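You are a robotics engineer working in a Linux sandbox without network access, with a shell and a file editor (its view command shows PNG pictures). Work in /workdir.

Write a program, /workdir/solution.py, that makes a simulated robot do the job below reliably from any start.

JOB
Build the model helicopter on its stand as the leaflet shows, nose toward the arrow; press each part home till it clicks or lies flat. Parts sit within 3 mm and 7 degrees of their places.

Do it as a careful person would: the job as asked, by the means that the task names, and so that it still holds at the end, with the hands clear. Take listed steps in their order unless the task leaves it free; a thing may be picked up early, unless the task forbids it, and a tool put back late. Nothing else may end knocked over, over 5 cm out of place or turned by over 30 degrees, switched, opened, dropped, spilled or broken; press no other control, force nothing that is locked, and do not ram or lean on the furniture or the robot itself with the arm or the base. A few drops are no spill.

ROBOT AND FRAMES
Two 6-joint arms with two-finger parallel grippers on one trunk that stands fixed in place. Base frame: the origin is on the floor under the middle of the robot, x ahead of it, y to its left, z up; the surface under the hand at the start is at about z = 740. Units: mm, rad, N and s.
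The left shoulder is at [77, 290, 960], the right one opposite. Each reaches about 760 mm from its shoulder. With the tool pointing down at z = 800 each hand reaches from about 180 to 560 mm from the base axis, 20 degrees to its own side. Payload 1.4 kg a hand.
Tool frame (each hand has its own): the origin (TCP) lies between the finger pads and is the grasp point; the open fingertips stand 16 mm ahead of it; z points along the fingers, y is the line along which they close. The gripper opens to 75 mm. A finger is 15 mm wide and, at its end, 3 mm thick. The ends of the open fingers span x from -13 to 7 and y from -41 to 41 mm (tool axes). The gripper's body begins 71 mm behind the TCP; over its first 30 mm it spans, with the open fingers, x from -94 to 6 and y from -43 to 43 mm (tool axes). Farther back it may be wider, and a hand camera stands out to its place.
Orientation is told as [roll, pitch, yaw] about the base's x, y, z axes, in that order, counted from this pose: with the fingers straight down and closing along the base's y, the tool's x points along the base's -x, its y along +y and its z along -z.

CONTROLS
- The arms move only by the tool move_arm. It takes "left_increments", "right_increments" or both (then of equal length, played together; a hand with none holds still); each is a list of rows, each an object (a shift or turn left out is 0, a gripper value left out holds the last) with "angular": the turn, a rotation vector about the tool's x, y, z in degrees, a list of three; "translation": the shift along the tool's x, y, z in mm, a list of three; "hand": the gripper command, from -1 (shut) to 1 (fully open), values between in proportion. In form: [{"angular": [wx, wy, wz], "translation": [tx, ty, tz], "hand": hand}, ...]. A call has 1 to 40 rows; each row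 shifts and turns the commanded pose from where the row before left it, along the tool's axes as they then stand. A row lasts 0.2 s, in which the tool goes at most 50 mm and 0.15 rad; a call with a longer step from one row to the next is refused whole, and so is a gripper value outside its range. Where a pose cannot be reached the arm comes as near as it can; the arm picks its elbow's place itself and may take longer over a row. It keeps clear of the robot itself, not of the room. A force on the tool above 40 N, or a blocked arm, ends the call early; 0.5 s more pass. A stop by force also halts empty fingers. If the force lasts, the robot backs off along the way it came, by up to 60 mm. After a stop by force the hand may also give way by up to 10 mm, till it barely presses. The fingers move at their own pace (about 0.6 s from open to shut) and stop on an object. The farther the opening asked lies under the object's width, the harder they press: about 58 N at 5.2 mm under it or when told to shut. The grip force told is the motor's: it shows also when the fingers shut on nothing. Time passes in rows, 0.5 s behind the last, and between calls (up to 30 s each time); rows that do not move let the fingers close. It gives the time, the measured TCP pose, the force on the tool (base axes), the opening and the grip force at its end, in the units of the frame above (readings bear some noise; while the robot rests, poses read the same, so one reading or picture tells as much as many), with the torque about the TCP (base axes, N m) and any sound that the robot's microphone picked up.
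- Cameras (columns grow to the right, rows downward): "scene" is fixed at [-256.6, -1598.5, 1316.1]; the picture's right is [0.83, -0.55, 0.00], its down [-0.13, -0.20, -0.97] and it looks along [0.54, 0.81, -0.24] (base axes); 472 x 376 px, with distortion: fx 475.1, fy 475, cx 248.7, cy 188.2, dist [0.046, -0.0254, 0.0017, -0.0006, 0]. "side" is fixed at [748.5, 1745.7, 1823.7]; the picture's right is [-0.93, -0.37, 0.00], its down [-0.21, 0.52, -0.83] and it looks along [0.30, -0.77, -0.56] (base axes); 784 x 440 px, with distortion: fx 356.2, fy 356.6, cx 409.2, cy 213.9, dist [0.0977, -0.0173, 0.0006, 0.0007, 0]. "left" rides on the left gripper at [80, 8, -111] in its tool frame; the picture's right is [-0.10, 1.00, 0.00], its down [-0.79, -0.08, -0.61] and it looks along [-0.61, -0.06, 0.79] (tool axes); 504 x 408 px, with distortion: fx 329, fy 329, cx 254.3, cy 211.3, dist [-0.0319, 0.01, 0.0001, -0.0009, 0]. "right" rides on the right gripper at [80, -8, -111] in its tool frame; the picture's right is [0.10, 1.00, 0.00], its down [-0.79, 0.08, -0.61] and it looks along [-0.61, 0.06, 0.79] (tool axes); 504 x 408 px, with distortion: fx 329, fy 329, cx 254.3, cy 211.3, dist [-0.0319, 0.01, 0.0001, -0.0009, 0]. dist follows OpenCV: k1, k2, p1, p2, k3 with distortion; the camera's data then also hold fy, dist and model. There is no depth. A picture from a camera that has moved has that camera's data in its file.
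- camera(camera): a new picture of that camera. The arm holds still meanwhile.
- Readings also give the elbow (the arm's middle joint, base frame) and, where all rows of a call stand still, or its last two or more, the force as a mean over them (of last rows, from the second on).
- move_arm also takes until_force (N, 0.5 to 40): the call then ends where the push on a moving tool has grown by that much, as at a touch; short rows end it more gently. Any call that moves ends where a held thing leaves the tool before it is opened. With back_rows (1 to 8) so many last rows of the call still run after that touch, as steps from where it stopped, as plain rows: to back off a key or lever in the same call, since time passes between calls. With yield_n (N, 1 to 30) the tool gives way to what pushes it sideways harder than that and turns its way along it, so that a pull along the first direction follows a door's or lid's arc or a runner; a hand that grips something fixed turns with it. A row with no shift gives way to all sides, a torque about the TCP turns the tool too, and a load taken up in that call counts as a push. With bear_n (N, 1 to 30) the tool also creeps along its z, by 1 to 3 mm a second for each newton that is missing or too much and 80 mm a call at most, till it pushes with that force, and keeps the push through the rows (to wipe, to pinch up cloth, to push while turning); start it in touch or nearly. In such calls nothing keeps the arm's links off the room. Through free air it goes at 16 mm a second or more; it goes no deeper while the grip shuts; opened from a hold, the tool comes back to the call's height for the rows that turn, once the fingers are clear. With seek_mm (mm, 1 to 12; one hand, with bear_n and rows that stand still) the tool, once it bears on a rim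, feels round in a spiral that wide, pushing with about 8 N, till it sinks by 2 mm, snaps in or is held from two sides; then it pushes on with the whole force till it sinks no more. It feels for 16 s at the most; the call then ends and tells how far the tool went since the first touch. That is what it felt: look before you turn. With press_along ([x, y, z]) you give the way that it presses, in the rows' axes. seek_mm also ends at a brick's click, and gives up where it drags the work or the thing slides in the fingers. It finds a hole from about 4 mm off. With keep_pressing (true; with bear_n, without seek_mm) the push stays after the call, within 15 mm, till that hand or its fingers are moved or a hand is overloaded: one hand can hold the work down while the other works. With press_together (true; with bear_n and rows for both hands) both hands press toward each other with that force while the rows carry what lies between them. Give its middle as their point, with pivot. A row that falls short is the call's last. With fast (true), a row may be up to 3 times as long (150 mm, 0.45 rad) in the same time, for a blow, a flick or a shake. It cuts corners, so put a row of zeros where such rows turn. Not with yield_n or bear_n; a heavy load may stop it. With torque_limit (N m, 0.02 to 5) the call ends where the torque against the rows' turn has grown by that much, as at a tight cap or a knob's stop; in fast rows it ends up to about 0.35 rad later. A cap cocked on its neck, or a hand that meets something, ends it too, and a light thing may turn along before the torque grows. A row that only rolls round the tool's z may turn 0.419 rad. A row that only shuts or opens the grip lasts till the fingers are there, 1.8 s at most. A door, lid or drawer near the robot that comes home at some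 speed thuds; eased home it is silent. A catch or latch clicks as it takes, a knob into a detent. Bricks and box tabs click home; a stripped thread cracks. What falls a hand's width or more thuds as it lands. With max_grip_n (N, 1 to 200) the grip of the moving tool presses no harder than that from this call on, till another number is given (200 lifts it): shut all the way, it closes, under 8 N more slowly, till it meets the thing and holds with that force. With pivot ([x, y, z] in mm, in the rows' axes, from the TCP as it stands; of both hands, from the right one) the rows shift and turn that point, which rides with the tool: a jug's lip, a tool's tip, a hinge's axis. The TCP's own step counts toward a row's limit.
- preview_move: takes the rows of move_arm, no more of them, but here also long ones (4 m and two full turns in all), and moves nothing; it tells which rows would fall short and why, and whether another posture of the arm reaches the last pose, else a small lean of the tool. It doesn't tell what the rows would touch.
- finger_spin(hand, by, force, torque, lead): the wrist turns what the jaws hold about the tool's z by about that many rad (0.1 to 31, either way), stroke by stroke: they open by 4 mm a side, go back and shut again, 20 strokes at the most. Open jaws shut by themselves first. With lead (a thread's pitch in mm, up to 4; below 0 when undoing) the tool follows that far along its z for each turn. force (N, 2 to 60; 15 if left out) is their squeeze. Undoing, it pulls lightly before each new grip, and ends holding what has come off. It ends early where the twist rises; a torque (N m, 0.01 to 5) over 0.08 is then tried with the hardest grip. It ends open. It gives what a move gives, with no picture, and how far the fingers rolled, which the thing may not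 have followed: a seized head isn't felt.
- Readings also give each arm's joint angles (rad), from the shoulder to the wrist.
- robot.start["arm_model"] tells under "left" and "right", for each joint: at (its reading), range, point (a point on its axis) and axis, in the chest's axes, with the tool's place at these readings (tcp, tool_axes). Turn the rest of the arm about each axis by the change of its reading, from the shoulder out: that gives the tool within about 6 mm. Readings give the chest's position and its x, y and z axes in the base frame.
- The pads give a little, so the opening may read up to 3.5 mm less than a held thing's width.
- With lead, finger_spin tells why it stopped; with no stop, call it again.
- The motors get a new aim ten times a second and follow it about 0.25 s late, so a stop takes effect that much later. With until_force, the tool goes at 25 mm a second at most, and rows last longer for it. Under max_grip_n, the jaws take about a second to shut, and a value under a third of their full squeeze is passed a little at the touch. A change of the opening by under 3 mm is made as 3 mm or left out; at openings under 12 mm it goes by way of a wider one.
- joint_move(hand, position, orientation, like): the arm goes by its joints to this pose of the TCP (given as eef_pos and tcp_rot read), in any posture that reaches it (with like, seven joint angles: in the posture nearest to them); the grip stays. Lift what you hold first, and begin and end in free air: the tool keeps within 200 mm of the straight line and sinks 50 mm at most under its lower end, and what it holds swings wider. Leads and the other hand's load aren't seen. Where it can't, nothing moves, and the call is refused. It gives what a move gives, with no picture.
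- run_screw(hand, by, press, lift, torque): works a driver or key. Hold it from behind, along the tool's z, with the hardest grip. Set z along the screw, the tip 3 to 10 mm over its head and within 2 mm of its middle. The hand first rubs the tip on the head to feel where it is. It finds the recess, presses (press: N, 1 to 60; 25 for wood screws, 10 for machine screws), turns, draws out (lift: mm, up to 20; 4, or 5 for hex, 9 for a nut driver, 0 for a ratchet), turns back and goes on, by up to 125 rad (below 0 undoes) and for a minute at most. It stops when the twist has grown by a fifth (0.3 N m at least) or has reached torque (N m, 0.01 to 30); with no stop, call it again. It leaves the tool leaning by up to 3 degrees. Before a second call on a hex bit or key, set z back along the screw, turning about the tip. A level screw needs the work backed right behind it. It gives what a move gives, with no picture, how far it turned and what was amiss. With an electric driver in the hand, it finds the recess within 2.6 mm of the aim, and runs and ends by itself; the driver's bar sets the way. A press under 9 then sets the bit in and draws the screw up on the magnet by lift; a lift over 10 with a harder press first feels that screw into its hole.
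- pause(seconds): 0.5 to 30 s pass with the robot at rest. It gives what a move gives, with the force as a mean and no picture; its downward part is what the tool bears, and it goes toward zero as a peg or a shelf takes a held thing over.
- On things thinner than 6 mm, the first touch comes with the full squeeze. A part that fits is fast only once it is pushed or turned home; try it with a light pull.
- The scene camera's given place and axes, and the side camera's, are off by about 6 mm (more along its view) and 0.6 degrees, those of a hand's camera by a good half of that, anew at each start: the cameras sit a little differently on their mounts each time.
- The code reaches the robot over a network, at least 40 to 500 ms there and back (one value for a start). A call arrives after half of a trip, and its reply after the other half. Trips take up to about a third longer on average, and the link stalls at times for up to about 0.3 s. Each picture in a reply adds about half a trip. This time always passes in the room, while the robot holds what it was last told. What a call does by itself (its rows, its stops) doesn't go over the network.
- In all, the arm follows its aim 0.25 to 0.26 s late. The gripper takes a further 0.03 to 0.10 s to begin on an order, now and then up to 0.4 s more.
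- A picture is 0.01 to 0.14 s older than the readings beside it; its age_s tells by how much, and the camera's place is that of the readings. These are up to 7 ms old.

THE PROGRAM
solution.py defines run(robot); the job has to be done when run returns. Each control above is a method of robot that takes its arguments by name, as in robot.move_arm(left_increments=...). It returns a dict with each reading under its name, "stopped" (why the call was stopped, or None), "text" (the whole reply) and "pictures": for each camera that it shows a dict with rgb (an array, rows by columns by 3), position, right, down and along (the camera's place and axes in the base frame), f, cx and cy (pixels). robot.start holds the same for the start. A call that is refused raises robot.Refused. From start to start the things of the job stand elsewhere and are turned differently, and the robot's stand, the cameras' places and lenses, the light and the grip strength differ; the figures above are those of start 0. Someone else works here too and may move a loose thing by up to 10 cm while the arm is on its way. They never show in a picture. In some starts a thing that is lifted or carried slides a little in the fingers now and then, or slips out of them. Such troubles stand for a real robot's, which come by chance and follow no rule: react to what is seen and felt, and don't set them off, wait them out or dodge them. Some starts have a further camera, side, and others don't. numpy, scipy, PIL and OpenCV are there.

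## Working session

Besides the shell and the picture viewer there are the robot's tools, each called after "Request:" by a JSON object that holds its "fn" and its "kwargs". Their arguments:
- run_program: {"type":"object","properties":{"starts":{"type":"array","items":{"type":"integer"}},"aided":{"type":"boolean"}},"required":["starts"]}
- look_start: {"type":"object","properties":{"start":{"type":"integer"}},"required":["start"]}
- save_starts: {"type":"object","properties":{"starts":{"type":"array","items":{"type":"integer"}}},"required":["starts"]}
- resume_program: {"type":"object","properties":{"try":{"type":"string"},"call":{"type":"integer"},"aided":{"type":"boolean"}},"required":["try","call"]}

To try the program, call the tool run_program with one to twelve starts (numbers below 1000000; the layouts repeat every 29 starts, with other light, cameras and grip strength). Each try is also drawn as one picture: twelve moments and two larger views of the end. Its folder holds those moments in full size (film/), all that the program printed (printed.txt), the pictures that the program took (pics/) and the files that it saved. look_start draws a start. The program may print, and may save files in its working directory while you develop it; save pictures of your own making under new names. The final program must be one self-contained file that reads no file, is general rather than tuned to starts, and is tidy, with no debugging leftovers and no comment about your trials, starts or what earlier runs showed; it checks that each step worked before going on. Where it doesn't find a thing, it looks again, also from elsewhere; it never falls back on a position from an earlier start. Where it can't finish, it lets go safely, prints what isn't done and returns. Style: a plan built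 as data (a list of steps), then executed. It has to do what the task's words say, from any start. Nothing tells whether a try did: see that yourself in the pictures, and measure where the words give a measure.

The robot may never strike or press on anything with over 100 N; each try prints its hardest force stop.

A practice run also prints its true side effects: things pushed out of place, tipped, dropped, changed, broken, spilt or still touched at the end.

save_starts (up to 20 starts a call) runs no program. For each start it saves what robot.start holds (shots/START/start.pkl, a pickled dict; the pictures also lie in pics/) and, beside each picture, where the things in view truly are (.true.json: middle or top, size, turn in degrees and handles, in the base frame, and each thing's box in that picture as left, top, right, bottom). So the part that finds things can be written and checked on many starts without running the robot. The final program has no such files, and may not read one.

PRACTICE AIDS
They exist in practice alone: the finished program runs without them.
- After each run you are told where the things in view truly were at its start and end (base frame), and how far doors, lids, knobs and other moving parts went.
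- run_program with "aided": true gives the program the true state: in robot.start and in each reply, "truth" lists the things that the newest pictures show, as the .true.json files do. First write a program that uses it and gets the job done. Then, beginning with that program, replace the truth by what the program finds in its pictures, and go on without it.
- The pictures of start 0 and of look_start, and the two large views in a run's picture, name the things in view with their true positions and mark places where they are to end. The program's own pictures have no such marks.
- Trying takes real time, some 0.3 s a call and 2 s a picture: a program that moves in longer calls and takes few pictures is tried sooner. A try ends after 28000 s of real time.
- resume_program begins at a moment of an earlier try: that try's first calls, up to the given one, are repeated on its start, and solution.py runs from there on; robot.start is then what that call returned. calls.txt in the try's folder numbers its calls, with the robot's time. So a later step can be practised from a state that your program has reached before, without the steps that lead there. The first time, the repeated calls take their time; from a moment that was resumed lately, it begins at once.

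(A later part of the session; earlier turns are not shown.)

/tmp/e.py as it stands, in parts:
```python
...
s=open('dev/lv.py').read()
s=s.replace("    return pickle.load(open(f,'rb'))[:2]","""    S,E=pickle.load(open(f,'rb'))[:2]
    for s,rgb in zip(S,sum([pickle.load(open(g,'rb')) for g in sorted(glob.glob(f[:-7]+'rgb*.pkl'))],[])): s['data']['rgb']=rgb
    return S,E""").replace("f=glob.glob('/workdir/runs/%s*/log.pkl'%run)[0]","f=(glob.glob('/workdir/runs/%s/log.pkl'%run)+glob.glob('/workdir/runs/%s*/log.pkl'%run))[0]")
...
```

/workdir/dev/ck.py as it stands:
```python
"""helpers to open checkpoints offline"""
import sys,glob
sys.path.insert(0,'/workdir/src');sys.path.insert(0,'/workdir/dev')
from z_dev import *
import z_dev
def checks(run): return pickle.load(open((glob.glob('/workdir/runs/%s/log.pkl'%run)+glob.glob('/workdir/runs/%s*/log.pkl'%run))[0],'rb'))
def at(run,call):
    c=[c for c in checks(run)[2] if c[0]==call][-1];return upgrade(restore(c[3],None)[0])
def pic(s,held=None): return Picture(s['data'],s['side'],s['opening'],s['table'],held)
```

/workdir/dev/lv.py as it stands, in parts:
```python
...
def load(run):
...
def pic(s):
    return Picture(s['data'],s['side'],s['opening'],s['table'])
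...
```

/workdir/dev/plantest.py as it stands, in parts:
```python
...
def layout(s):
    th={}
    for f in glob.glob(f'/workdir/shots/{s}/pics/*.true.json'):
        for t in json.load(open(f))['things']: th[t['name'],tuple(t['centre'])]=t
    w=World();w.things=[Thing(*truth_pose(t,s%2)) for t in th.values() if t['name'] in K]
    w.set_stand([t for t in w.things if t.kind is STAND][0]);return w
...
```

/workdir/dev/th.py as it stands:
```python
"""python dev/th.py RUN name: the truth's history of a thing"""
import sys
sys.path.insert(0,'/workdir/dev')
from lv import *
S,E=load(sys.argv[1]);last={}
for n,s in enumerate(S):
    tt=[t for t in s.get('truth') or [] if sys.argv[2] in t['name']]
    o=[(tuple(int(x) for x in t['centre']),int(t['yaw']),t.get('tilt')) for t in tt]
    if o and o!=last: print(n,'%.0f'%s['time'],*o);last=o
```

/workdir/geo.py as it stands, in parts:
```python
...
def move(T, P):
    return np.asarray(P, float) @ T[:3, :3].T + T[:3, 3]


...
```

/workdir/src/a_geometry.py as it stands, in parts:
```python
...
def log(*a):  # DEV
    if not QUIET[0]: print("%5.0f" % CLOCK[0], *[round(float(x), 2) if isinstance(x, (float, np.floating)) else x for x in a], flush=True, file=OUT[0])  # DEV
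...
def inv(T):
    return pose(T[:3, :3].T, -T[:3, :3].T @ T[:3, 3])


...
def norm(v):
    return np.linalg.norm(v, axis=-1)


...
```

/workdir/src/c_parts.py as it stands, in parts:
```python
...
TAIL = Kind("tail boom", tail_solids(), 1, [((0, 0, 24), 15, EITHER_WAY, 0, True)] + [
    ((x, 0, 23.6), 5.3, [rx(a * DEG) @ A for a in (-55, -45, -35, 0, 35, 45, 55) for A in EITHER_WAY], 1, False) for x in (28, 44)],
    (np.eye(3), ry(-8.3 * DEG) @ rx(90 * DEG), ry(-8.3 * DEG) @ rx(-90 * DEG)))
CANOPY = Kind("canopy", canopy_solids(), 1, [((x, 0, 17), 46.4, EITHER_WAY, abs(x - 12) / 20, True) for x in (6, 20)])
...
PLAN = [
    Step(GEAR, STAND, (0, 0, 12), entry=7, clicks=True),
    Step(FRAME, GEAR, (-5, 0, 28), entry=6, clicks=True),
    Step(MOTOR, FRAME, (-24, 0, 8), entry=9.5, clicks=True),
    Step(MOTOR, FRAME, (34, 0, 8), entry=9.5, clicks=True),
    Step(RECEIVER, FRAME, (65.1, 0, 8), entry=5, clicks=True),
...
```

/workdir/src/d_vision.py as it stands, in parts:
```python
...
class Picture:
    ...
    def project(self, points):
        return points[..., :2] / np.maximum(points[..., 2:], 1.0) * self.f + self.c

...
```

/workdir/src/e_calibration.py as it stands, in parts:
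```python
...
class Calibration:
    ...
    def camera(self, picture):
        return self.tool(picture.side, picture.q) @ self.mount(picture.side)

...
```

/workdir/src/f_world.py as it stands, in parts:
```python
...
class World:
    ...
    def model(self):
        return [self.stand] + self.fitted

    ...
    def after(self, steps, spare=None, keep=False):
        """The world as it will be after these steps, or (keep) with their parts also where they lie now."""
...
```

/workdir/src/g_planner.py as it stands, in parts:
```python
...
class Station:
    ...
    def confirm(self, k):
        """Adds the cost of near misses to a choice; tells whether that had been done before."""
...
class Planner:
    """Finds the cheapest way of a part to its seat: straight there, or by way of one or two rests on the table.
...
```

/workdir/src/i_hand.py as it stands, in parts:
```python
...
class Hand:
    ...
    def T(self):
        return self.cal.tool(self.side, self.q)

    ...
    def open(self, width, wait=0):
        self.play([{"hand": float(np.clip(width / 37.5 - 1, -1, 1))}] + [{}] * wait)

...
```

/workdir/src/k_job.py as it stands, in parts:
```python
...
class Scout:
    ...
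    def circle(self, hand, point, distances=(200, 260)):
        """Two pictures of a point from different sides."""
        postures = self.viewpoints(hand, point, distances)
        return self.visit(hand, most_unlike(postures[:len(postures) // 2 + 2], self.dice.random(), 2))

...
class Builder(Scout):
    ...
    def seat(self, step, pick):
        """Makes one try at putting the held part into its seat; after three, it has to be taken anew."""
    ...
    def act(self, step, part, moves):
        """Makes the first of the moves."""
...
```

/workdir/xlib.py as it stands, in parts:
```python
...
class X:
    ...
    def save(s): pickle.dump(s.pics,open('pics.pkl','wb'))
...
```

```bash
cd /workdir && python dev/sm.py 034_start28 | grep "upper\|flybar" | cut -c1-300; python dev/sm.py 034_start34 | grep "upper\|flybar" | cut -c1-300; python dev/th.py 034_start34 "upper rotor";  python dev/sm.py 034_start41 | grep "rotor\|flybar" | cut -c1-300; python dev/th.py 034_start41 block;  python dev/th.py 034_start41 upper
```

```text
138/62 flybar l+45w15 l+45w15 l-14w15 l-14w15: q0.8
193/78 flybar l+44w14 l-14w15 l-14w15:
1570/861 upper rotor: {TROUBLE no way was found to bring the upper rotor to its place} {search upper rotor} {find upper rotor 0.30 0.18 0.13 0.21 0.11 0.09 0.08 0.37 0.23 0.21 0.06 0.06 0.03 0.09 [73}
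1600/861 upper rotor: {TROUBLE no way was found to bring the upper rotor to its place} {search upper rotor} {find upper rotor 0.34 0.15 0.13 0.14 0.09 0.15 0.08 0.29 0.19 0.26 0.00 0.14 0.08 0.08 [72}
1629/874 upper rotor: {TROUBLE no way was found to bring the upper rotor to its place} {search upper rotor} {find upper rotor 0.23 0.13 0.17 0.09 0.15 0.12 0.10 0.26 0.20 0.24 0.02 0.08 0.06 0.05 [73}
1658/886 upper rotor: {TROUBLE no way was found to bring the upper rotor to its place} {search upper rotor} {find upper rotor 0.23 0.13 0.09 0.15 0.11 0.14 0.21 0.18 0.22 0.24 0.01 0.08 0.13 0.05 [74} {find upper rotor 0.25 0.25 0.32 0.17 0.13 0.17 0.09 0.22 0.13 0.28 0.19 0.31 0.20 0.13 [72}
1719/898 upper rotor: {TROUBLE no way was found to bring the upper rotor to its place}
316/143 upper rotor PUSH:r-45/t43@149 r+45w17 r+45w17 r-14w17 r-14w17: {pushed [-4.8 -0.4 -0.7] None} {find upper rotor 0.24 0.20 0.05 0.15 0.12 0.09 0.05 0.19 0.18 0.00 0.04 0.17 0.01 0.08 [67} {find upper rotor 0.32 0.25 0.24 0.08 0.23 0.20 0.12 0.16 0.18 0.04 0.16 0.21 0.14 0.13 [70} {find upper 
371/164 upper rotor r+45w17 r+45w17 r-14w17 r-14w17: {wide None 0.62} {wide None 0.6} q0.74
398/178 upper rotor r+44w16 r-14w17 r-14w17: {> stopped in row 9 (right hand): the held thing left the tool} {DROPPED} {find None None} {find upper rotor 0.16 0.38 0.26 0.19 0.43 0.29 0.25 0.09 0.09 [460.2 -303.6 753.6]}
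1802/892 upper rotor: {TROUBLE no way was found to bring the upper rotor to its place} {search upper rotor} {find upper rotor 0.28 0.27 0.19 0.13 0.11 0.17 0.16 0.38 0.33 0.21 0.13 0.12 0.15 0.11 [45}
1835/892 upper rotor: {TROUBLE no way was found to bring the upper rotor to its place} {search upper rotor} {find upper rotor 0.29 0.26 0.13 0.20 0.15 0.15 0.16 0.26 0.17 0.14 0.11 0.15 0.13 [454.9 -}
1874/904 upper rotor r-14w17 r-14w17: {not there} {find upper rotor 0.19 0.10 0.13 0.16 0.20 0.20 0.08 0.08 0.05 [459.2 -306.7 753.6]} {find upper rotor 0.09 0.13 0.17 0.19 0.20 0.09 0.09 [459.2 -306.7 753.6]} {find upper rotor 0.14 0.10 0.08 0.12 0.09 0.08 0.22 0.13 0.12 0.12 0.22 0.13 [459.2 -306.
1942/924 upper rotor: {TROUBLE no way was found to bring the upper rotor to its place} {search upper rotor} {find upper rotor 0.19 0.19 0.15 0.17 0.16 0.10 0.16 0.19 0.14 0.18 0.14 0.05 0.13 0.10 [45} {find None None} {find upper rotor 0.04 0.01 0.02 0.04 0.05 0.10 0.05 0.02 0.03 0.04 [692 528.8 748
2135/936 upper rotor r-14w17 r-14w17: {not there} {find upper rotor 0.11 0.12 0.13 0.17 0.09 0.04 0.08 0.05 0.07 [442.4 -334.2 753.6]} {find upper rotor 0.11 0.12 0.13 0.19 0.04 0.05 0.08 0.05 0.08 [449.9 -324.7 753.6]} {find upper rotor 0.18 0.15 0.09 0.15 0.09 0.16 0.16 0.09 0.11 0.07 0.12 0.08 [4
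2368/1005 upper rotor: {TROUBLE no way was found to bring the upper rotor to its place} {search upper rotor} {find upper rotor 0.19 0.18 0.21 0.13 0.12 0.18 0.17 0.13 0.10 0.13 0.11 0.06 0.12 0.10 [44} {find upper rotor 0.07 0.04 [152 -21.2 748.6]} {find None None} {find upper rotor 0.01 [791.3 221.
2561/1065 upper rotor: {TROUBLE no way was found to bring the upper rotor to its place}
0 13 ((717, -217, 747), -84, 0)
38 357 ((676, -265, 748), -47, 8)
43 396 ((678, -264, 748), -46, 5)
44 408 ((374, -285, 801), -140, 81)
45 410 ((446, -317, 747), -122, 180)
218/99 upper rotor PUSH:l+54/t53@114 r+45w20 r+45w20 l-10w17 l-10w17: {pushed [-1.4 -2.4 -1.4] None} {find upper rotor 0.46 0.45 0.19 0.16 0.09 0.11 0.15 0.13 0.15 0.02 0.14 0.11 0.01 [635.5 -}
1236/543 upper rotor PUSH:r+29/t-29@55 r+40w17 r+40w17 l-10w17 l-10w17: {pushed [-7.3 0.3 -2.7] None} {find upper rotor 0.11 0.04 0.09 0.09 0.07 0.08 0.02 [585.1 -88.1 753.6]} {find upper rotor 0.15 0.12 0.18 0.12 0.10 0.14 0.14 0.11 0.14 0.12 0.06 0.04 [582.1 -92.8 } {find upper rotor 0.15 0.10 0.1
1363/578 flybar r+45w15 r+45w15 l-14w15 l-14w15: {not there} {find None None} {find flybar 0.11 0.14 0.16 0.14 0.09 0.13 0.03 [550.5 9.3 740]} {find flybar 0.20 0.09 0.11 0.14 0.11 0.10 0.06 0.15 0.14 0.10 0.07 0.18 0.10 0.10 [550.8 9} {search flybar} {find flybar 0.11 0.09 0.04 0.06 0.05 0.05 0.16 
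1713/685 upper rotor PUSH:r+19/t12@137 r+40w17 r+40w17 l-10w17 l-10w17: {pushed [-1.7 0 2.3] None} {find upper rotor 0.04 [475.2 -163.2 753.6]} {find upper rotor 0.20 0.09 0.10 0.09 0.14 0.10 0.09 0.06 0.08 0.09 0.08 0.08 0.10 0.10 [61} {find upper rotor 0.41 0.20 0.26 0.09 0.10 0.04 0.08 0.03 0.08 
1772/704 flybar r+29w15 r+29w15 l-14w15 l-14w15: q0.69
1800/718 flybar r+29w14 l-14w15 l-14w15:
1990/829 lower rotor PUSH:l+29/t-29@91 l+40w17 l+40w17 l+14w17 l+14w17: {pushed [-1.7 -2.1 1.6] None} {find lower rotor 0.14 0.11 0.06 0.07 0.03 0.10 0.06 0.07 0.02 0.01 [557.9 339.9 740]} {find lower rotor 0.27 0.06 0.44 0.11 0.06 0.20 0.19 0.21 0.15 0.12 0.13 0.12 [652.1 258.1 }
2034/846 lower rotor l+29w17 l+29w17: q0.81
2059/859 lower rotor l+30w16 l+14w17 l+14w17:
2082/874 lower rotor l+14w17 l+14w17: q0.75
2102/886 lower rotor l+14w16: |49 s1 P8 h1.4 R[-1.1 0.6 0 -1.3 0.2 1.3] q 0.61 0.78
2212/955 upper rotor r+4w17 r+4w17 l-10w17 l-10w17: down [-1.6 -0.6 -22.8] None [1.8 0.5 6.2] {missed [-1.7 -0.3 -23.1] 27.9 [1.3 0.3 2.9]}
2242/969 upper rotor r+10w20 r+10w20 l-10w17 l-10w17: down [-0.9 0.1 -22.8] None [1.2 0.3 7.1] {missed [-0.9 0.2 -23.1] 31.0 [-0.7 -0.2 3.8]}
2259/982 upper rotor r+25w17 r+25w17 l-10w17 l-10w17: down [-5.5 -2 -23.5] None [-2.8 -1.3 6.2] {missed [-5.5 -2.1 -23.8] 28.8 [-2 -1 4.1]}
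2279/994 upper rotor r+29w20 r+29w20 l-10w17 l-10w17: {missed [10 4.3 4.6] 30.1 [-2.3 -0.8 3.8]}
2304/1012 upper rotor r+14w20 r+14w20 l-10w17 l-10w17: q0.84
2326/1026 upper rotor r+14w19 l-10w17 l-10w17:
2347/1041 upper rotor l-10w17 l-10w17: q0.61
2380/1056 upper rotor l-10w16: |18 s1 P8 h0.8 R[-0.8 1.9 0.4 -1.2 -0.4 2.8] q 0.59 0.73
2415/1081 flybar l-14w15 l-14w15: q0.63
2436/1093 flybar l-14w14: |2 s2 SNAP P18 h-0.6 R[-0.2 1.1 -1 -0.7 0.1 1] q 0.59 0.75
9 49 ((622, -130, 755), -90, 0)
32 272 ((622, -130, 755), -89, 0)
107 1291 ((563, -143, 755), -77, 0)
159 1760 ((514, -108, 755), -158, 0)
213 2304 ((481, -107, 755), -175, 0)
0 8 ((706, -52, 747), -89, 0)
32 272 ((639, -86, 747), -59, 0)
107 1291 ((586, -90, 747), -80, 0)
159 1760 ((597, -112, 747), -161, 0)
216 2324 ((599, -115, 747), -163, 0)
217 2332 ((360, -31, 794), -121, 7)
218 2335 ((357, -8, 764), -118, 6)
219 2347 ((355, -6, 747), -117, 0)
222 2378 ((355, -6, 747), -121, 1)
223 2385 ((521, 166, 949), -113, 1)
224 2387 ((526, 140, 922), -116, 1)
225 2415 ((525, 140, 883), -116, 0)
231 2474 ((524, 140, 883), -116, 0)
```

```bash
cd /workdir && cat > dev/drops.py <<'E'
"""python dev/drops.py PREFIX..: each drop with how the part came to lie"""
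import sys;sys.path.insert(0,'/workdir/dev')
from ck import *
n=0
for f in sorted(g for a in sys.argv[1:] for g in glob.glob('/workdir/runs/%s*/log.pkl'%a)):
    run=f.split('/')[-2]
    try: S=pickle.load(open(f,'rb'))[0];L=open(f.replace('log.pkl','log.txt')).read().split('\n')
    except Exception as e: continue
    n+=1;takes=sum(l[6:10]=='grip' for l in L);out=[]
    for i,l in enumerate(L):
        if 'DROPPED' in l:
            t0=float(l[:5]);act=next(m for m in L[i::-1] if m[6:8]=='==');name=act[9:].split(' ')[0]
            tr=[(s['time'],t) for s in S for t in s.get('truth') or [] if name in t['name'] and (name!='main' or 'block' not in t['name'])]
            af=[t for tm,t in tr if t0<=tm<t0+40][-2 if name=='motor' else -1:]
            out.append('   %s (+%.0fs) %s | %s'%(act[9:50],t0-float(act[:5]),L[i-1][11:30],[([int(x) for x in t['centre']],t.get('tilt')) for t in af]))
    print(run,takes,'takes',sum(l[6:10]=='slid' and 'slide' not in l for l in L),'slides');print('\n'.join(out)) if out else 0
E
OMP_NUM_THREADS=1 python dev/drops.py 02 030 031 034 2>&1 | cut -c1-170
```

```text
022_start5 1 takes 0 slides
022_start6 0 takes 0 slides
024_start5 0 takes 0 slides
025_start16 3 takes 0 slides
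025_start8 4 takes 0 slides
029_start8 1 takes 0 slides
030_start12 24 takes 0 slides
   motor r+0w17 l+45w18 l-45w18 (+4s) stopped in row 12 ( | [([525, 169, 806], 0), ([474, -103, 749], 90)]
   upper rotor l-9w16 (+3s) stopped in row 8 (l | [([349, 10, 747], 0)]
030_start15 15 takes 0 slides
030_start17 18 takes 1 slides
030_start19 21 takes 0 slides
030_start20 20 takes 0 slides
030_start21 19 takes 1 slides
   motor r-40w18 r+50w18 r+0w18 r+0w18 (+39s) stopped in row 5 (r | [([322, -237, 800], 90), ([479, -50, 806], 0)]
   motor r-10w17 r+45w18 r-45w18 (+15s) stopped in row 7 (r | [([478, -130, 856], 1), ([479, -50, 806], 0)]
031_start10 18 takes 0 slides
031_start13 21 takes 0 slides
   motor r-49w17 (+2s) stopped in row 4 (r | [([507, -220, 749], 90), ([557, -299, 749], 90)]
   lower rotor r+44w16 r+4w17 r+4w17 (+19s) stopped in row 10 ( | [([393, -441, 747], 0)]
031_start18 20 takes 0 slides
031_start22 7 takes 0 slides
   receiver r+15w21 (+2s) stopped in row 5 (r | [([418, -247, 748], 90)]
031_start23 6 takes 0 slides
031_start24 22 takes 0 slides
   frame l+24w12 (+2s) stopped in row 6 (l | [([535, 62, 765], 4)]
031_start25 19 takes 3 slides
031_start26 22 takes 0 slides
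031_start27 11 takes 0 slides
031_start9 18 takes 1 slides
034_start1 31 takes 0 slides
034_start11 21 takes 12 slides
034_start28 21 takes 1 slides
   tail boom l+30w15 (+3s) stopped in row 6 (l | [([360, 71, 757], 90)]
034_start29 16 takes 0 slides
034_start31 18 takes 0 slides
034_start34 21 takes 0 slides
   upper rotor r+44w16 r-14w17 r-14w17 (+12s) stopped in row 9 (r | [([446, -317, 747], 180)]
034_start41 23 takes 0 slides
034_start51 23 takes 0 slides
034_start52 10 takes 1 slides
   motor r+45w18 r-45w18 (+29s) stopped in row 5 (r | [([475, 19, 806], 0), ([368, 77, 749], 90)]
034_start56 31 takes 3 slides
```

```bash
cd /workdir && awk '$1>=1318 && $1<=1480' runs/034_start11/log.txt | cut -c1-190 | grep -v "leg " | head -60; python dev/th.py 034_start11 tail | sed -n 8,40p; python dev/lv.py 034_start11 list | awk '$2>=1315 && $2<=1700'
```

```text
 1320 CHECK 558
 1320 == tail boom r+24w15
 1337    held q 0.35 0.74 101 [-0.2 12.2  1.5 -1.4  0.  -1.2]
 1337 slid
 1337 CHECK 564
 1337 == tail boom r+12w15
 1347    held q 0.45 0.61 104 [-0.5 13.  -0.1 -3.5  0.   1. ]
 1347    model [-0.1 -0.  -0.1  2.  -0.4  0.1] q 0.7 666
 1347    locate frame [-0.  -0.   0.1  0.  -0.1 -0. ] q 0.85 212
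 1354 land [-0.3 -0.9  0.3] [-3.8  2.6 12.2] h 12.81 F [0.3 0.2 2.4]
 1362 low [-0.1 -1.2  0.3] [-6.8  3.6  4.9] h 5.53 F [ 0.4 -0.   2.4]
 1362 slide [-0.1 -1.2  0.3] [-6.8  3.6  4.9] h 5.53 F [ 0.4 -0.   2.4]
 1367 press 8 [ 1.1 -3.2 -0.2] [-14.    1.3  -5.2] h -3.48 F [ 2.  -0.   6.9]
 1369    > right hand OOR: row 4 (row 4: the arm would meet the robot's body; short by 4.0 mm and 0.017 rad)
 1369 press 13 [ 1.1 -3.6 -0.5] [-15.1   0.9  -6.5] h -3.82 F [ 2.9  0.6 10.9]
 1370    > right hand OOR: row 1 (row 1: the arm would meet the robot's body; short by 4.0 mm and 0.017 rad)
 1370 press 18 [ 1.  -3.7 -0.5] [-15.1   1.   -6.5] h -3.97 F [ 1.9 -0.5 10.3]
 1371    > right hand OOR: row 1 (row 1: the arm would meet the robot's body; short by 5.0 mm and 0.017 rad)
 1371 press 23 [ 1.  -3.7 -0.5] [-15.1   1.   -6.5] h -4.04 F [ 2.9  0.5 10. ]
 1372    > right hand OOR: row 1 (row 1: the arm would meet the robot's body; short by 5.0 mm and 0.017 rad)
 1372 press 28 [ 1.  -3.7 -0.5] [-15.1   1.   -6.6] h -4.29 F [2.6 0.5 9.4]
 1374    > right hand OOR: row 1 (row 1: the arm would meet the robot's body; short by 5.0 mm and 0.017 rad)
 1374 press 32 [ 1.  -3.7 -0.5] [-15.1   1.   -6.6] h -4.24 F [2.3 1.7 9.6]
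 1375    > right hand OOR: row 1 (row 1: the arm would meet the robot's body; short by 5.0 mm and 0.017 rad)
 1375 press 35 [ 1.  -3.7 -0.5] [-15.1   1.   -6.6] h -4.17 F [2.4 0.9 9.9]
 1380 relaxed [ 1.  -3.7 -0.5] [-15.2   0.9  -6.6] h -4.11 F [ 2.4  0.5 10.2]
 1387 CHECK 592
 1387 == tail boom r+12w15
 1396    held q 0.26 0.3 106 [ 0.2 -5.4 -0.2  0.9 -0.  -2. ]
 1396    model [-0.   0.  -0.1  1.1  0.3  0.3] q 0.71 668
 1396    locate frame [ 0.   0.   0.  -0.1 -0.   0.2] q 0.85 210
 1410 land [-0.5 -0.2 -0. ] [-1.7  1.8  2.5] h 3.02 F [0.5 1.5 2.3]
 1410 low [-0.5 -0.2 -0. ] [-1.7  1.8  2.5] h 3.02 F [0.5 1.5 2.3]
 1413 low [ 0.  -1.  -0.1] [-7.4  0.1 -3.6] h -2.43 F [-0.8  1.   4.6]
 1413 slide [ 0.  -1.  -0.1] [-7.4  0.1 -3.6] h -2.43 F [-0.8  1.   4.6]
 1417 press 8 [ 0.2 -2.1  0.1] [-13.2   0.5  -9. ] h -7.11 F [-1.  -0.1  7.4]
 1419 relaxed [-0.2 -2.1  0.1] [-13.3   2.   -8.2] h -7.65 F [-0.6 -0.4  2.1]
 1423 CHECK 610
 1423 == tail boom r+17w15
 1428    held q 0.23 0.3 101 [ 0.7 -3.6  1.8  0.1 -0.2 -1.8]
 1428    model [-0.   0.1 -0.2  1.3  0.5  0.4] q 0.69 561
 1428    locate frame [ 0.2 -0.1  0.1  0.1 -0.1  0.1] q 0.85 134
 1439 land [-0.3  0.1 -0. ] [0.8 1.5 6.7] h 7.24 F [0.7 1.3 2.2]
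 1456 press 8 [0.6 1.1 0.1] [ 9.1 -5.4 -2.3] h -0.35 F [-0.1 -0.3  7.7]
 1458 press 13 [0.8 0.9 0. ] [ 8.  -5.6 -2.9] h 0.41 F [ 0.2  0.3 13.2]
 1460    > right hand OOR: row 3 (row 3: the arm would meet the robot's body; short by 5.0 mm and 0.017 rad)
 1460 press 18 [0.6 0.9 0. ] [ 8.1 -5.9 -3.3] h 0.6 F [ 0.  -0.3 15.7]
 1461    > right hand OOR: row 1 (row 1: the arm would meet the robot's body; short by 5.0 mm and 0.017 rad)
 1461 press 23 [0.6 0.9 0. ] [ 8.1 -5.9 -3.3] h 0.52 F [-0.4 -0.2 15.4]
 1462    > right hand OOR: row 1 (row 1: the arm would meet the robot's body; short by 5.0 mm and 0.017 rad)
 1462 press 28 [0.6 0.9 0. ] [ 8.1 -5.9 -3.3] h 0.8 F [ 0.1 -0.3 16.5]
 1463    > right hand OOR: row 1 (row 1: the arm would meet the robot's body; short by 5.0 mm and 0.017 rad)
 1463 press 32 [0.6 0.9 0. ] [ 8.1 -5.9 -3.3] h 0.87 F [ 0.1  0.  16.8]
 1464    > right hand OOR: row 1 (row 1: the arm would meet the robot's body; short by 4.0 mm and 0.017 rad)
 1464 press 35 [0.6 0.9 0. ] [ 8.1 -5.9 -3.4] h 0.7 F [-0.6 -0.5 16.5]
 1469 relaxed [ 0.6  0.9 -0. ] [ 8.  -6.  -3.4] h 0.61 F [-0.2  0.1 16.2]
 1477 CHECK 638
 1477 == tail boom r+14w15 r+25w15 r+25w15
96 1194 ((432, -236, 787), 31, 0)
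97 1217 ((411, -208, 757), 33, 90)
100 1260 ((412, -209, 757), 32, 90)
101 1272 ((409, -285, 818), -1, 1)
102 1275 ((419, -269, 785), 1, 1)
103 1293 ((419, -268, 765), 2, 0)
107 1334 ((211, 28, 871), 160, 10)
108 1337 ((208, 41, 859), 161, 26)
109 1343 ((211, 30, 878), 157, 14)
110 1347 ((208, 42, 858), 160, 27)
111 1393 ((221, 24, 897), 156, 37)
112 1396 ((213, 43, 871), 159, 38)
113 1425 ((225, 25, 903), 157, 43)
114 1428 ((215, 41, 877), 160, 43)
115 1492 ((394, -286, 853), -4, 40)
116 1495 ((406, -269, 824), -1, 40)
117 1511 ((435, -268, 765), -1, 0)
120 1549 ((211, 26, 871), 159, 10)
121 1552 ((208, 44, 858), 162, 27)
122 1582 ((221, 25, 899), 158, 42)
123 1587 ((212, 42, 870), 161, 42)
124 1591 ((219, 28, 887), 157, 34)
125 1594 ((207, 41, 864), 159, 34)
126 1620 ((215, 27, 889), 157, 34)
127 1624 ((207, 43, 860), 160, 34)
128 1636 ((395, -285, 829), -2, 21)
129 1639 ((408, -268, 801), 0, 21)
130 1650 ((419, -267, 765), 0, 0)
133 1688 ((211, 28, 871), 159, 10)
134 1691 ((208, 42, 858), 162, 27)
135 1706 ((408, -284, 825), -2, 14)
136 1710 ((420, -268, 801), 0, 14)
137 1716 ((407, -284, 814), -2, 1)
106 1317 r grip:tail boom:0.72
107 1334 r 
108 1337 r held:tail boom:0.74
109 1343 r 
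110 1347 r held:tail boom:0.45 model:model_53:0.70 locate:frame:0.85
111 1393 r 
112 1396 r held:tail boom:0.30 model:model_53:0.71 locate:frame:0.85
113 1425 r 
114 1428 r held:tail boom:0.23 model:model_53:0.69 locate:frame:0.85
115 1492 r 
116 1495 r held:tail boom:0.27
117 1511 r measure:tail boom:0.32 wide:tail boom:0.73 measure:tail boom:0.77
118 1519 r measure:tail boom:0.73
119 1532 r grip:tail boom:0.76
120 1549 r 
121 1552 r held:tail boom:0.44 model:model_53:0.65 locate:frame:0.86
122 1582 r 
123 1587 r held:tail boom:0.36
124 1591 r 
125 1594 r held:tail boom:0.37 model:model_53:0.73 locate:frame:0.87
126 1620 r 
127 1624 r held:tail boom:0.58
128 1636 r 
129 1639 r held:tail boom:0.66
130 1650 r measure:tail boom:0.61
131 1659 r measure:tail boom:0.75
132 1671 r grip:tail boom:0.76
133 1688 r 
134 1691 r held:tail boom:0.71
```

```bash
cd /workdir && python dev/lv.py 034_start11 107 108 110 112 bright c=2 raw; ls runs/034_start11/film; python - <<'E'
from PIL import Image
import glob
a=Image.open('/workdir/v/a.png');fs=sorted(glob.glob('/workdir/runs/034_start11/film/*'));print([(f.split('/')[-1],Image.open(f).size) for f in fs])
E
```

```text
00_0s.png
01_64s.png
02_109s.png
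03_212s.png
04_342s.png
05_536s.png
06_740s.png
07_1031s.png
08_1281s.png
09_1579s.png
10_1844s.png
11_2278s.png
[('00_0s.png', (640, 400)), ('01_64s.png', (640, 400)), ('02_109s.png', (640, 400)), ('03_212s.png', (640, 400)), ('04_342s.png', (640, 400)), ('05_536s.png', (640, 400)), ('06_740s.png', (640, 400)), ('07_1031s.png', (640, 400)), ('08_1281s.png', (640, 400)), ('09_1579s.png', (640, 400)), ('10_1844s.png', (640, 400)), ('11_2278s.png', (640, 400))]
```

View /workdir/v/a.png

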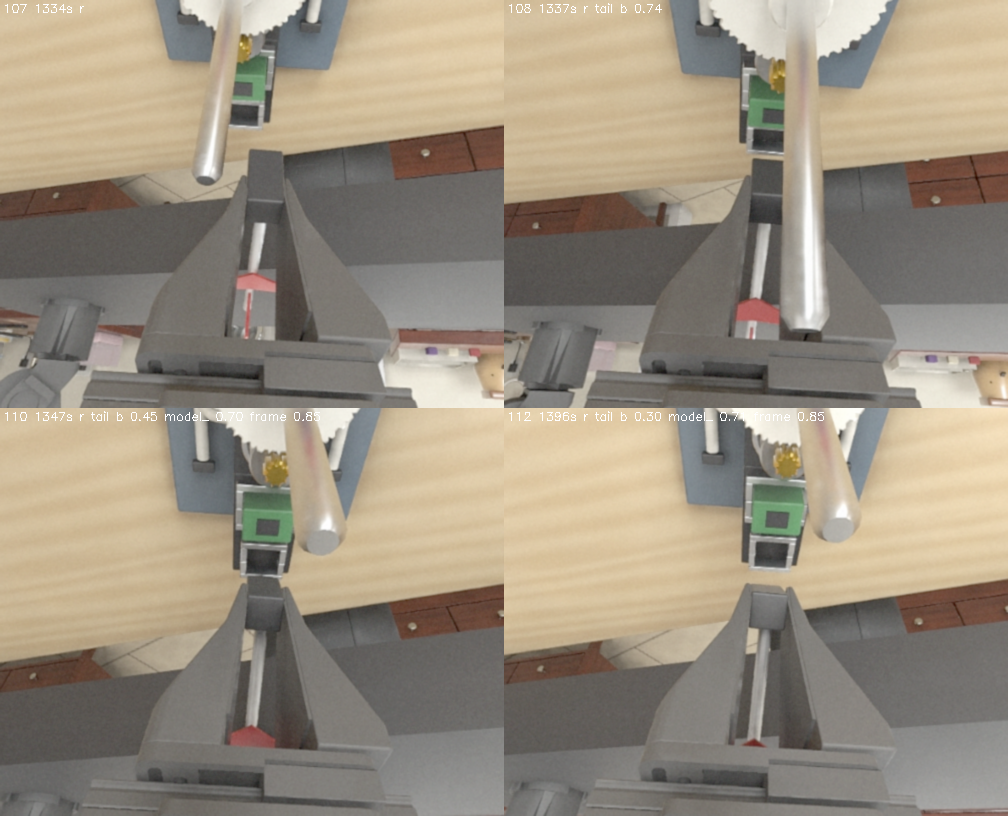

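View /workdir/runs/034_start11/film.png

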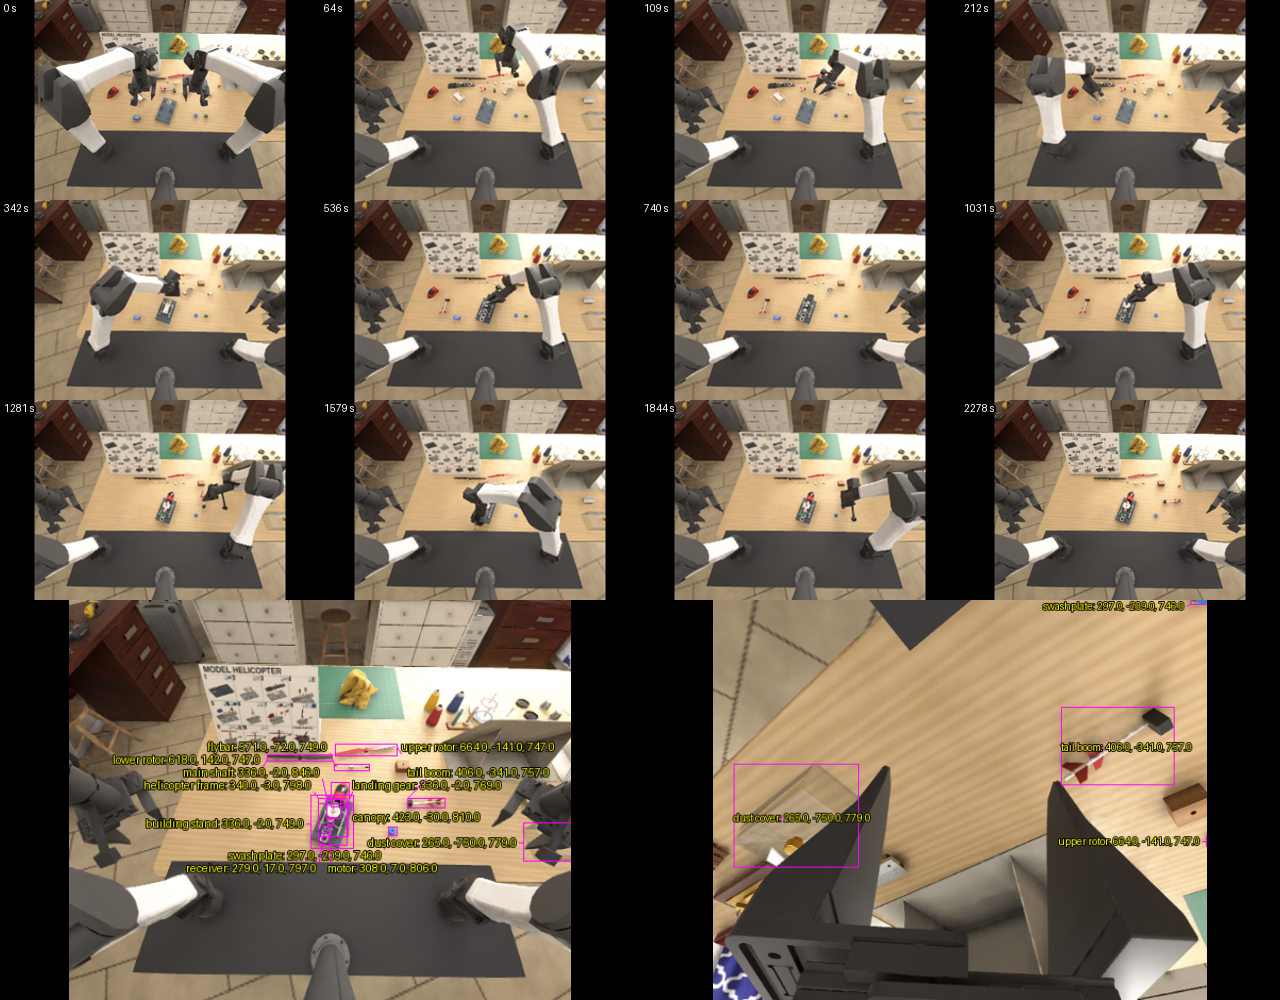

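```bash
cd /workdir && cat > dev/plate.py <<'E'
import sys;sys.path.insert(0,'/workdir/dev')
from ck import *
import lv
np.set_printoptions(precision=1,suppress=True,linewidth=200)
run=sys.argv[1];S,E=lv.load(run);b=at(run,int(sys.argv[2]));tiles=[]
for n in map(int,sys.argv[3:]):
    p=lv.pic(S[n]);C=b.cal.camera(p);img=(255*(np.clip(p.rgb,0,255)/255.)**0.55).astype(np.uint8);img=cv2.resize(img,None,fx=1.5,fy=1.5)
    print(n,C[:3,3],C[:3,2])
    for (x,z),col in (((160,860),(255,0,0)),((160,820),(0,160,0)),((160,780),(0,0,255)),((165,740),(255,0,255))):
        P=move(inv(C),np.array([(x,y,z) for y in np.arange(-500,500,6.)]));P=P[P[:,2]>0.5*norm(P)]
        for u,v in p.project(P)*1.5: cv2.circle(img,(int(u),int(v)),1,col,-1)
    tiles.append(img)
tiles+=[tiles[0]*0]*(len(tiles)%2)
Image=__import__('PIL.Image').Image;Image.fromarray(np.vstack([np.hstack(tiles[i:i+2]) for i in range(0,len(tiles),2)])).save('v/a.png')
E
OMP_NUM_THREADS=1 python dev/plate.py 034_start11 558 107 110 5 11
```

```text
107 [374.9 -30.3 934.6] [-0.8  0.3 -0.5]
110 [351.6  -2.9 931.1] [-0.7  0.2 -0.7]
5 [ 153.9  138.7 1095.6] [ 0.6 -0.1 -0.8]
11 [ 152.  -144.3 1096.1] [ 0.6  0.  -0.8]
```

View /workdir/v/a.png

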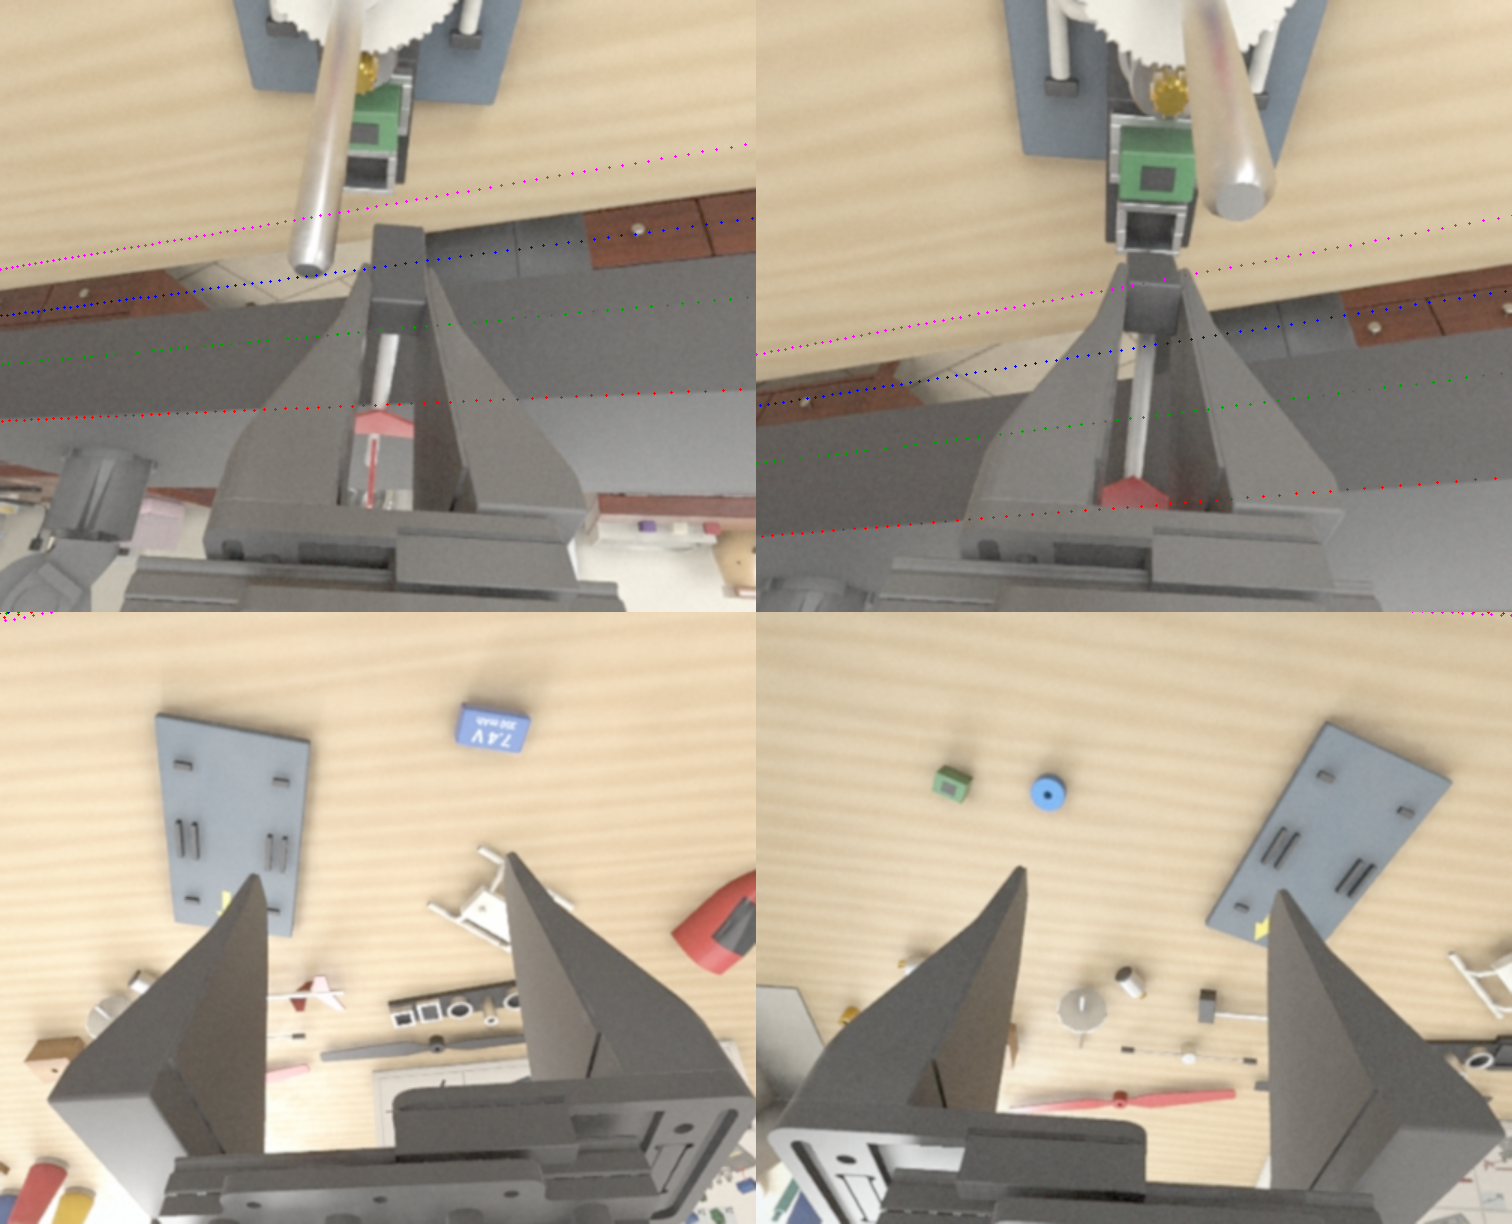

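```bash
cd /workdir && cat > dev/stands.py <<'E'
import sys;sys.path.insert(0,'/workdir/dev')
from plantest import *
for s in range(29):
    w=layout(s);T=w.stand.T;out=[]
    for i in (0,1,2,3,4,5,6,7,8,10,13):
        st=PLAN[i];l=w.after(PLAN[:i]);l.things=l.model()
        P=Planner(l,st);g=P.goal
        while True:
            h,k=np.unravel_index((g.cost+P.costs[g.grip]).argmin(),g.cost.shape)
            if g.confirm(k): break
        c=g.cost[h,k]+P.costs[g.grip[k]];out.append('%4.1f'%c)
    tail=move(w.seat(PLAN[8]),TAIL.shape.vertices)[:,0].min();nose=move(w.seat(PLAN[7]),CANOPY.shape.vertices)[:,0].min()
    print('%2d'%s,T[:2,3].round(),'%4.0f'%np.degrees(np.arctan2(T[1,0],T[0,0])),'tail %.0f nose %.0f'%(tail,nose),' '.join(out),flush=True)
E
OMP_NUM_THREADS=1 python dev/stands.py
```

```text
 0 [475. -10.]  -90 tail 455 nose 452  0.1  0.2  0.9  0.8  0.9  0.9  0.9  0.5  0.1  1.6  1.1
 1 [487.  53.]   87 tail 476 nose 458  0.0  0.1  0.9  0.8  0.9  1.3  0.9  0.5  0.0  1.4  1.0
 2 [385.  79.]   47 tail 435 nose 287  0.0  0.0  0.8  0.8  0.9  0.9  0.8  0.3  0.0  0.9  0.4
 3 [371.  -3.]   91 tail 348 nose 349  0.0  0.0  0.8  0.8  0.9  0.9  0.8  0.4  0.1  0.9  0.5
 4 [475. -10.]  -90 tail 455 nose 452  0.1  0.2  0.9  0.8  0.9  0.9  0.9  0.5  0.1  1.6  1.1
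 5 [512. -97.]  105 tail 448 nose 501  0.0  0.0  0.8  0.8  0.9  0.9  0.9  0.3  1.0  1.9  1.0
 6 [514. 154.]  -90 tail 494 nose 491  0.0  0.0  0.8  0.8  1.0  0.9  0.9  0.3  0.3  1.1  0.8
 7 [475.  40.]  -90 tail 455 nose 452  0.0  0.0  0.8  0.9  1.0  0.9  0.9  0.5  0.1  1.1  1.0
 8 [475. -10.]  -90 tail 455 nose 452  0.1  0.2  0.9  0.8  0.9  0.9  0.9  0.5  0.1  1.6  1.1
 9 [ 507. -105.] -100 tail 457 nose 492  0.0  0.0  0.9  0.8  0.9  2.7  0.9  1.2  0.1  1.2  0.9
10 [475. -60.]  -90 tail 455 nose 452  0.0  0.0  0.8  0.8  0.9  1.1  0.9  0.5  0.1  1.4  0.8
11 [336.  -1.]  162 tail 135 nose 373  0.0  0.0  0.8  0.8  0.9  0.9  0.8  0.3  2.5  0.9  0.5
12 [525. 140.]  -90 tail 505 nose 502  0.0  0.0  0.8  0.9  1.3  0.9  0.9  0.3  2.2  1.2  1.0
13 [ 422. -118.]  -76 tail 434 nose 375  0.0  0.0  0.8  0.8  0.9  0.9  0.8  0.3  0.0  0.9  0.4
14 [394.  27.]   -4 tail 474 nose 255  0.0  0.0  0.8  0.8  0.9  0.9  0.8  1.9  0.2  1.0  0.5
15 [475. -10.]  -90 tail 455 nose 452  0.1  0.2  0.9  0.8  0.9  0.9  0.9  0.5  0.1  1.6  1.1
16 [441.  36.]    6 tail 520 nose 302  0.0  0.0  0.8  0.8  1.2  0.9  0.9  0.5  1.7  1.2  0.6
17 [421.  35.]  165 tail 217 nose 459  0.0  0.0  0.8  0.8  0.9  1.4  0.8  0.6  0.1  1.1  0.5
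18 [457. -22.]  -89 tail 440 nose 432  0.0  0.0  0.8  0.8  0.9  0.9  0.9  0.5  0.1  1.2  0.9
19 [525. -60.]  -90 tail 505 nose 502  0.5  0.8  2.2  1.0  1.0  2.5  1.2  1.5  0.0  1.9  1.2
20 [385.  88.]  161 tail 185 nose 421  0.0  0.0  0.8  0.8  0.9  0.9  0.8  0.3  0.1  0.9  0.5
21 [479. -79.]  -89 tail 462 nose 454  0.0  0.0  0.8  0.8  0.9  1.4  0.9  0.5  0.0  1.3  0.8
22 [395.  27.]    8 tail 474 nose 257  0.0  0.0  0.8  0.8  0.9  0.9  0.8  1.8  0.1  0.9  0.5
23 [475. -10.]  -90 tail 455 nose 452  0.1  0.2  0.9  0.8  0.9  0.9  0.9  0.5  0.1  1.6  1.1
24 [452. -84.]  -83 tail 452 nose 417  0.0  0.0  0.8  0.8  0.9  0.9  0.8  0.3  0.0  1.1  0.5
25 [447.  -7.]   96 tail 409 nose 429  0.0  0.0  0.8  0.8  0.9  0.9  0.9  0.4  0.1  1.3  0.9
26 [387. -33.]   21 tail 460 nose 256  0.0  0.0  0.8  0.8  0.9  0.9  0.8  0.3  0.2  1.0  0.5
27 [396. -79.] -180 tail 185 nose 442  0.0  0.0  0.8  0.8  0.9  0.9  0.8  0.3  1.1  0.9  0.5
28 [541. 156.]  -90 tail 521 nose 518  0.0  0.0  0.8  0.9  1.2  0.9  0.9  0.3  3.3  2.2  1.4
```

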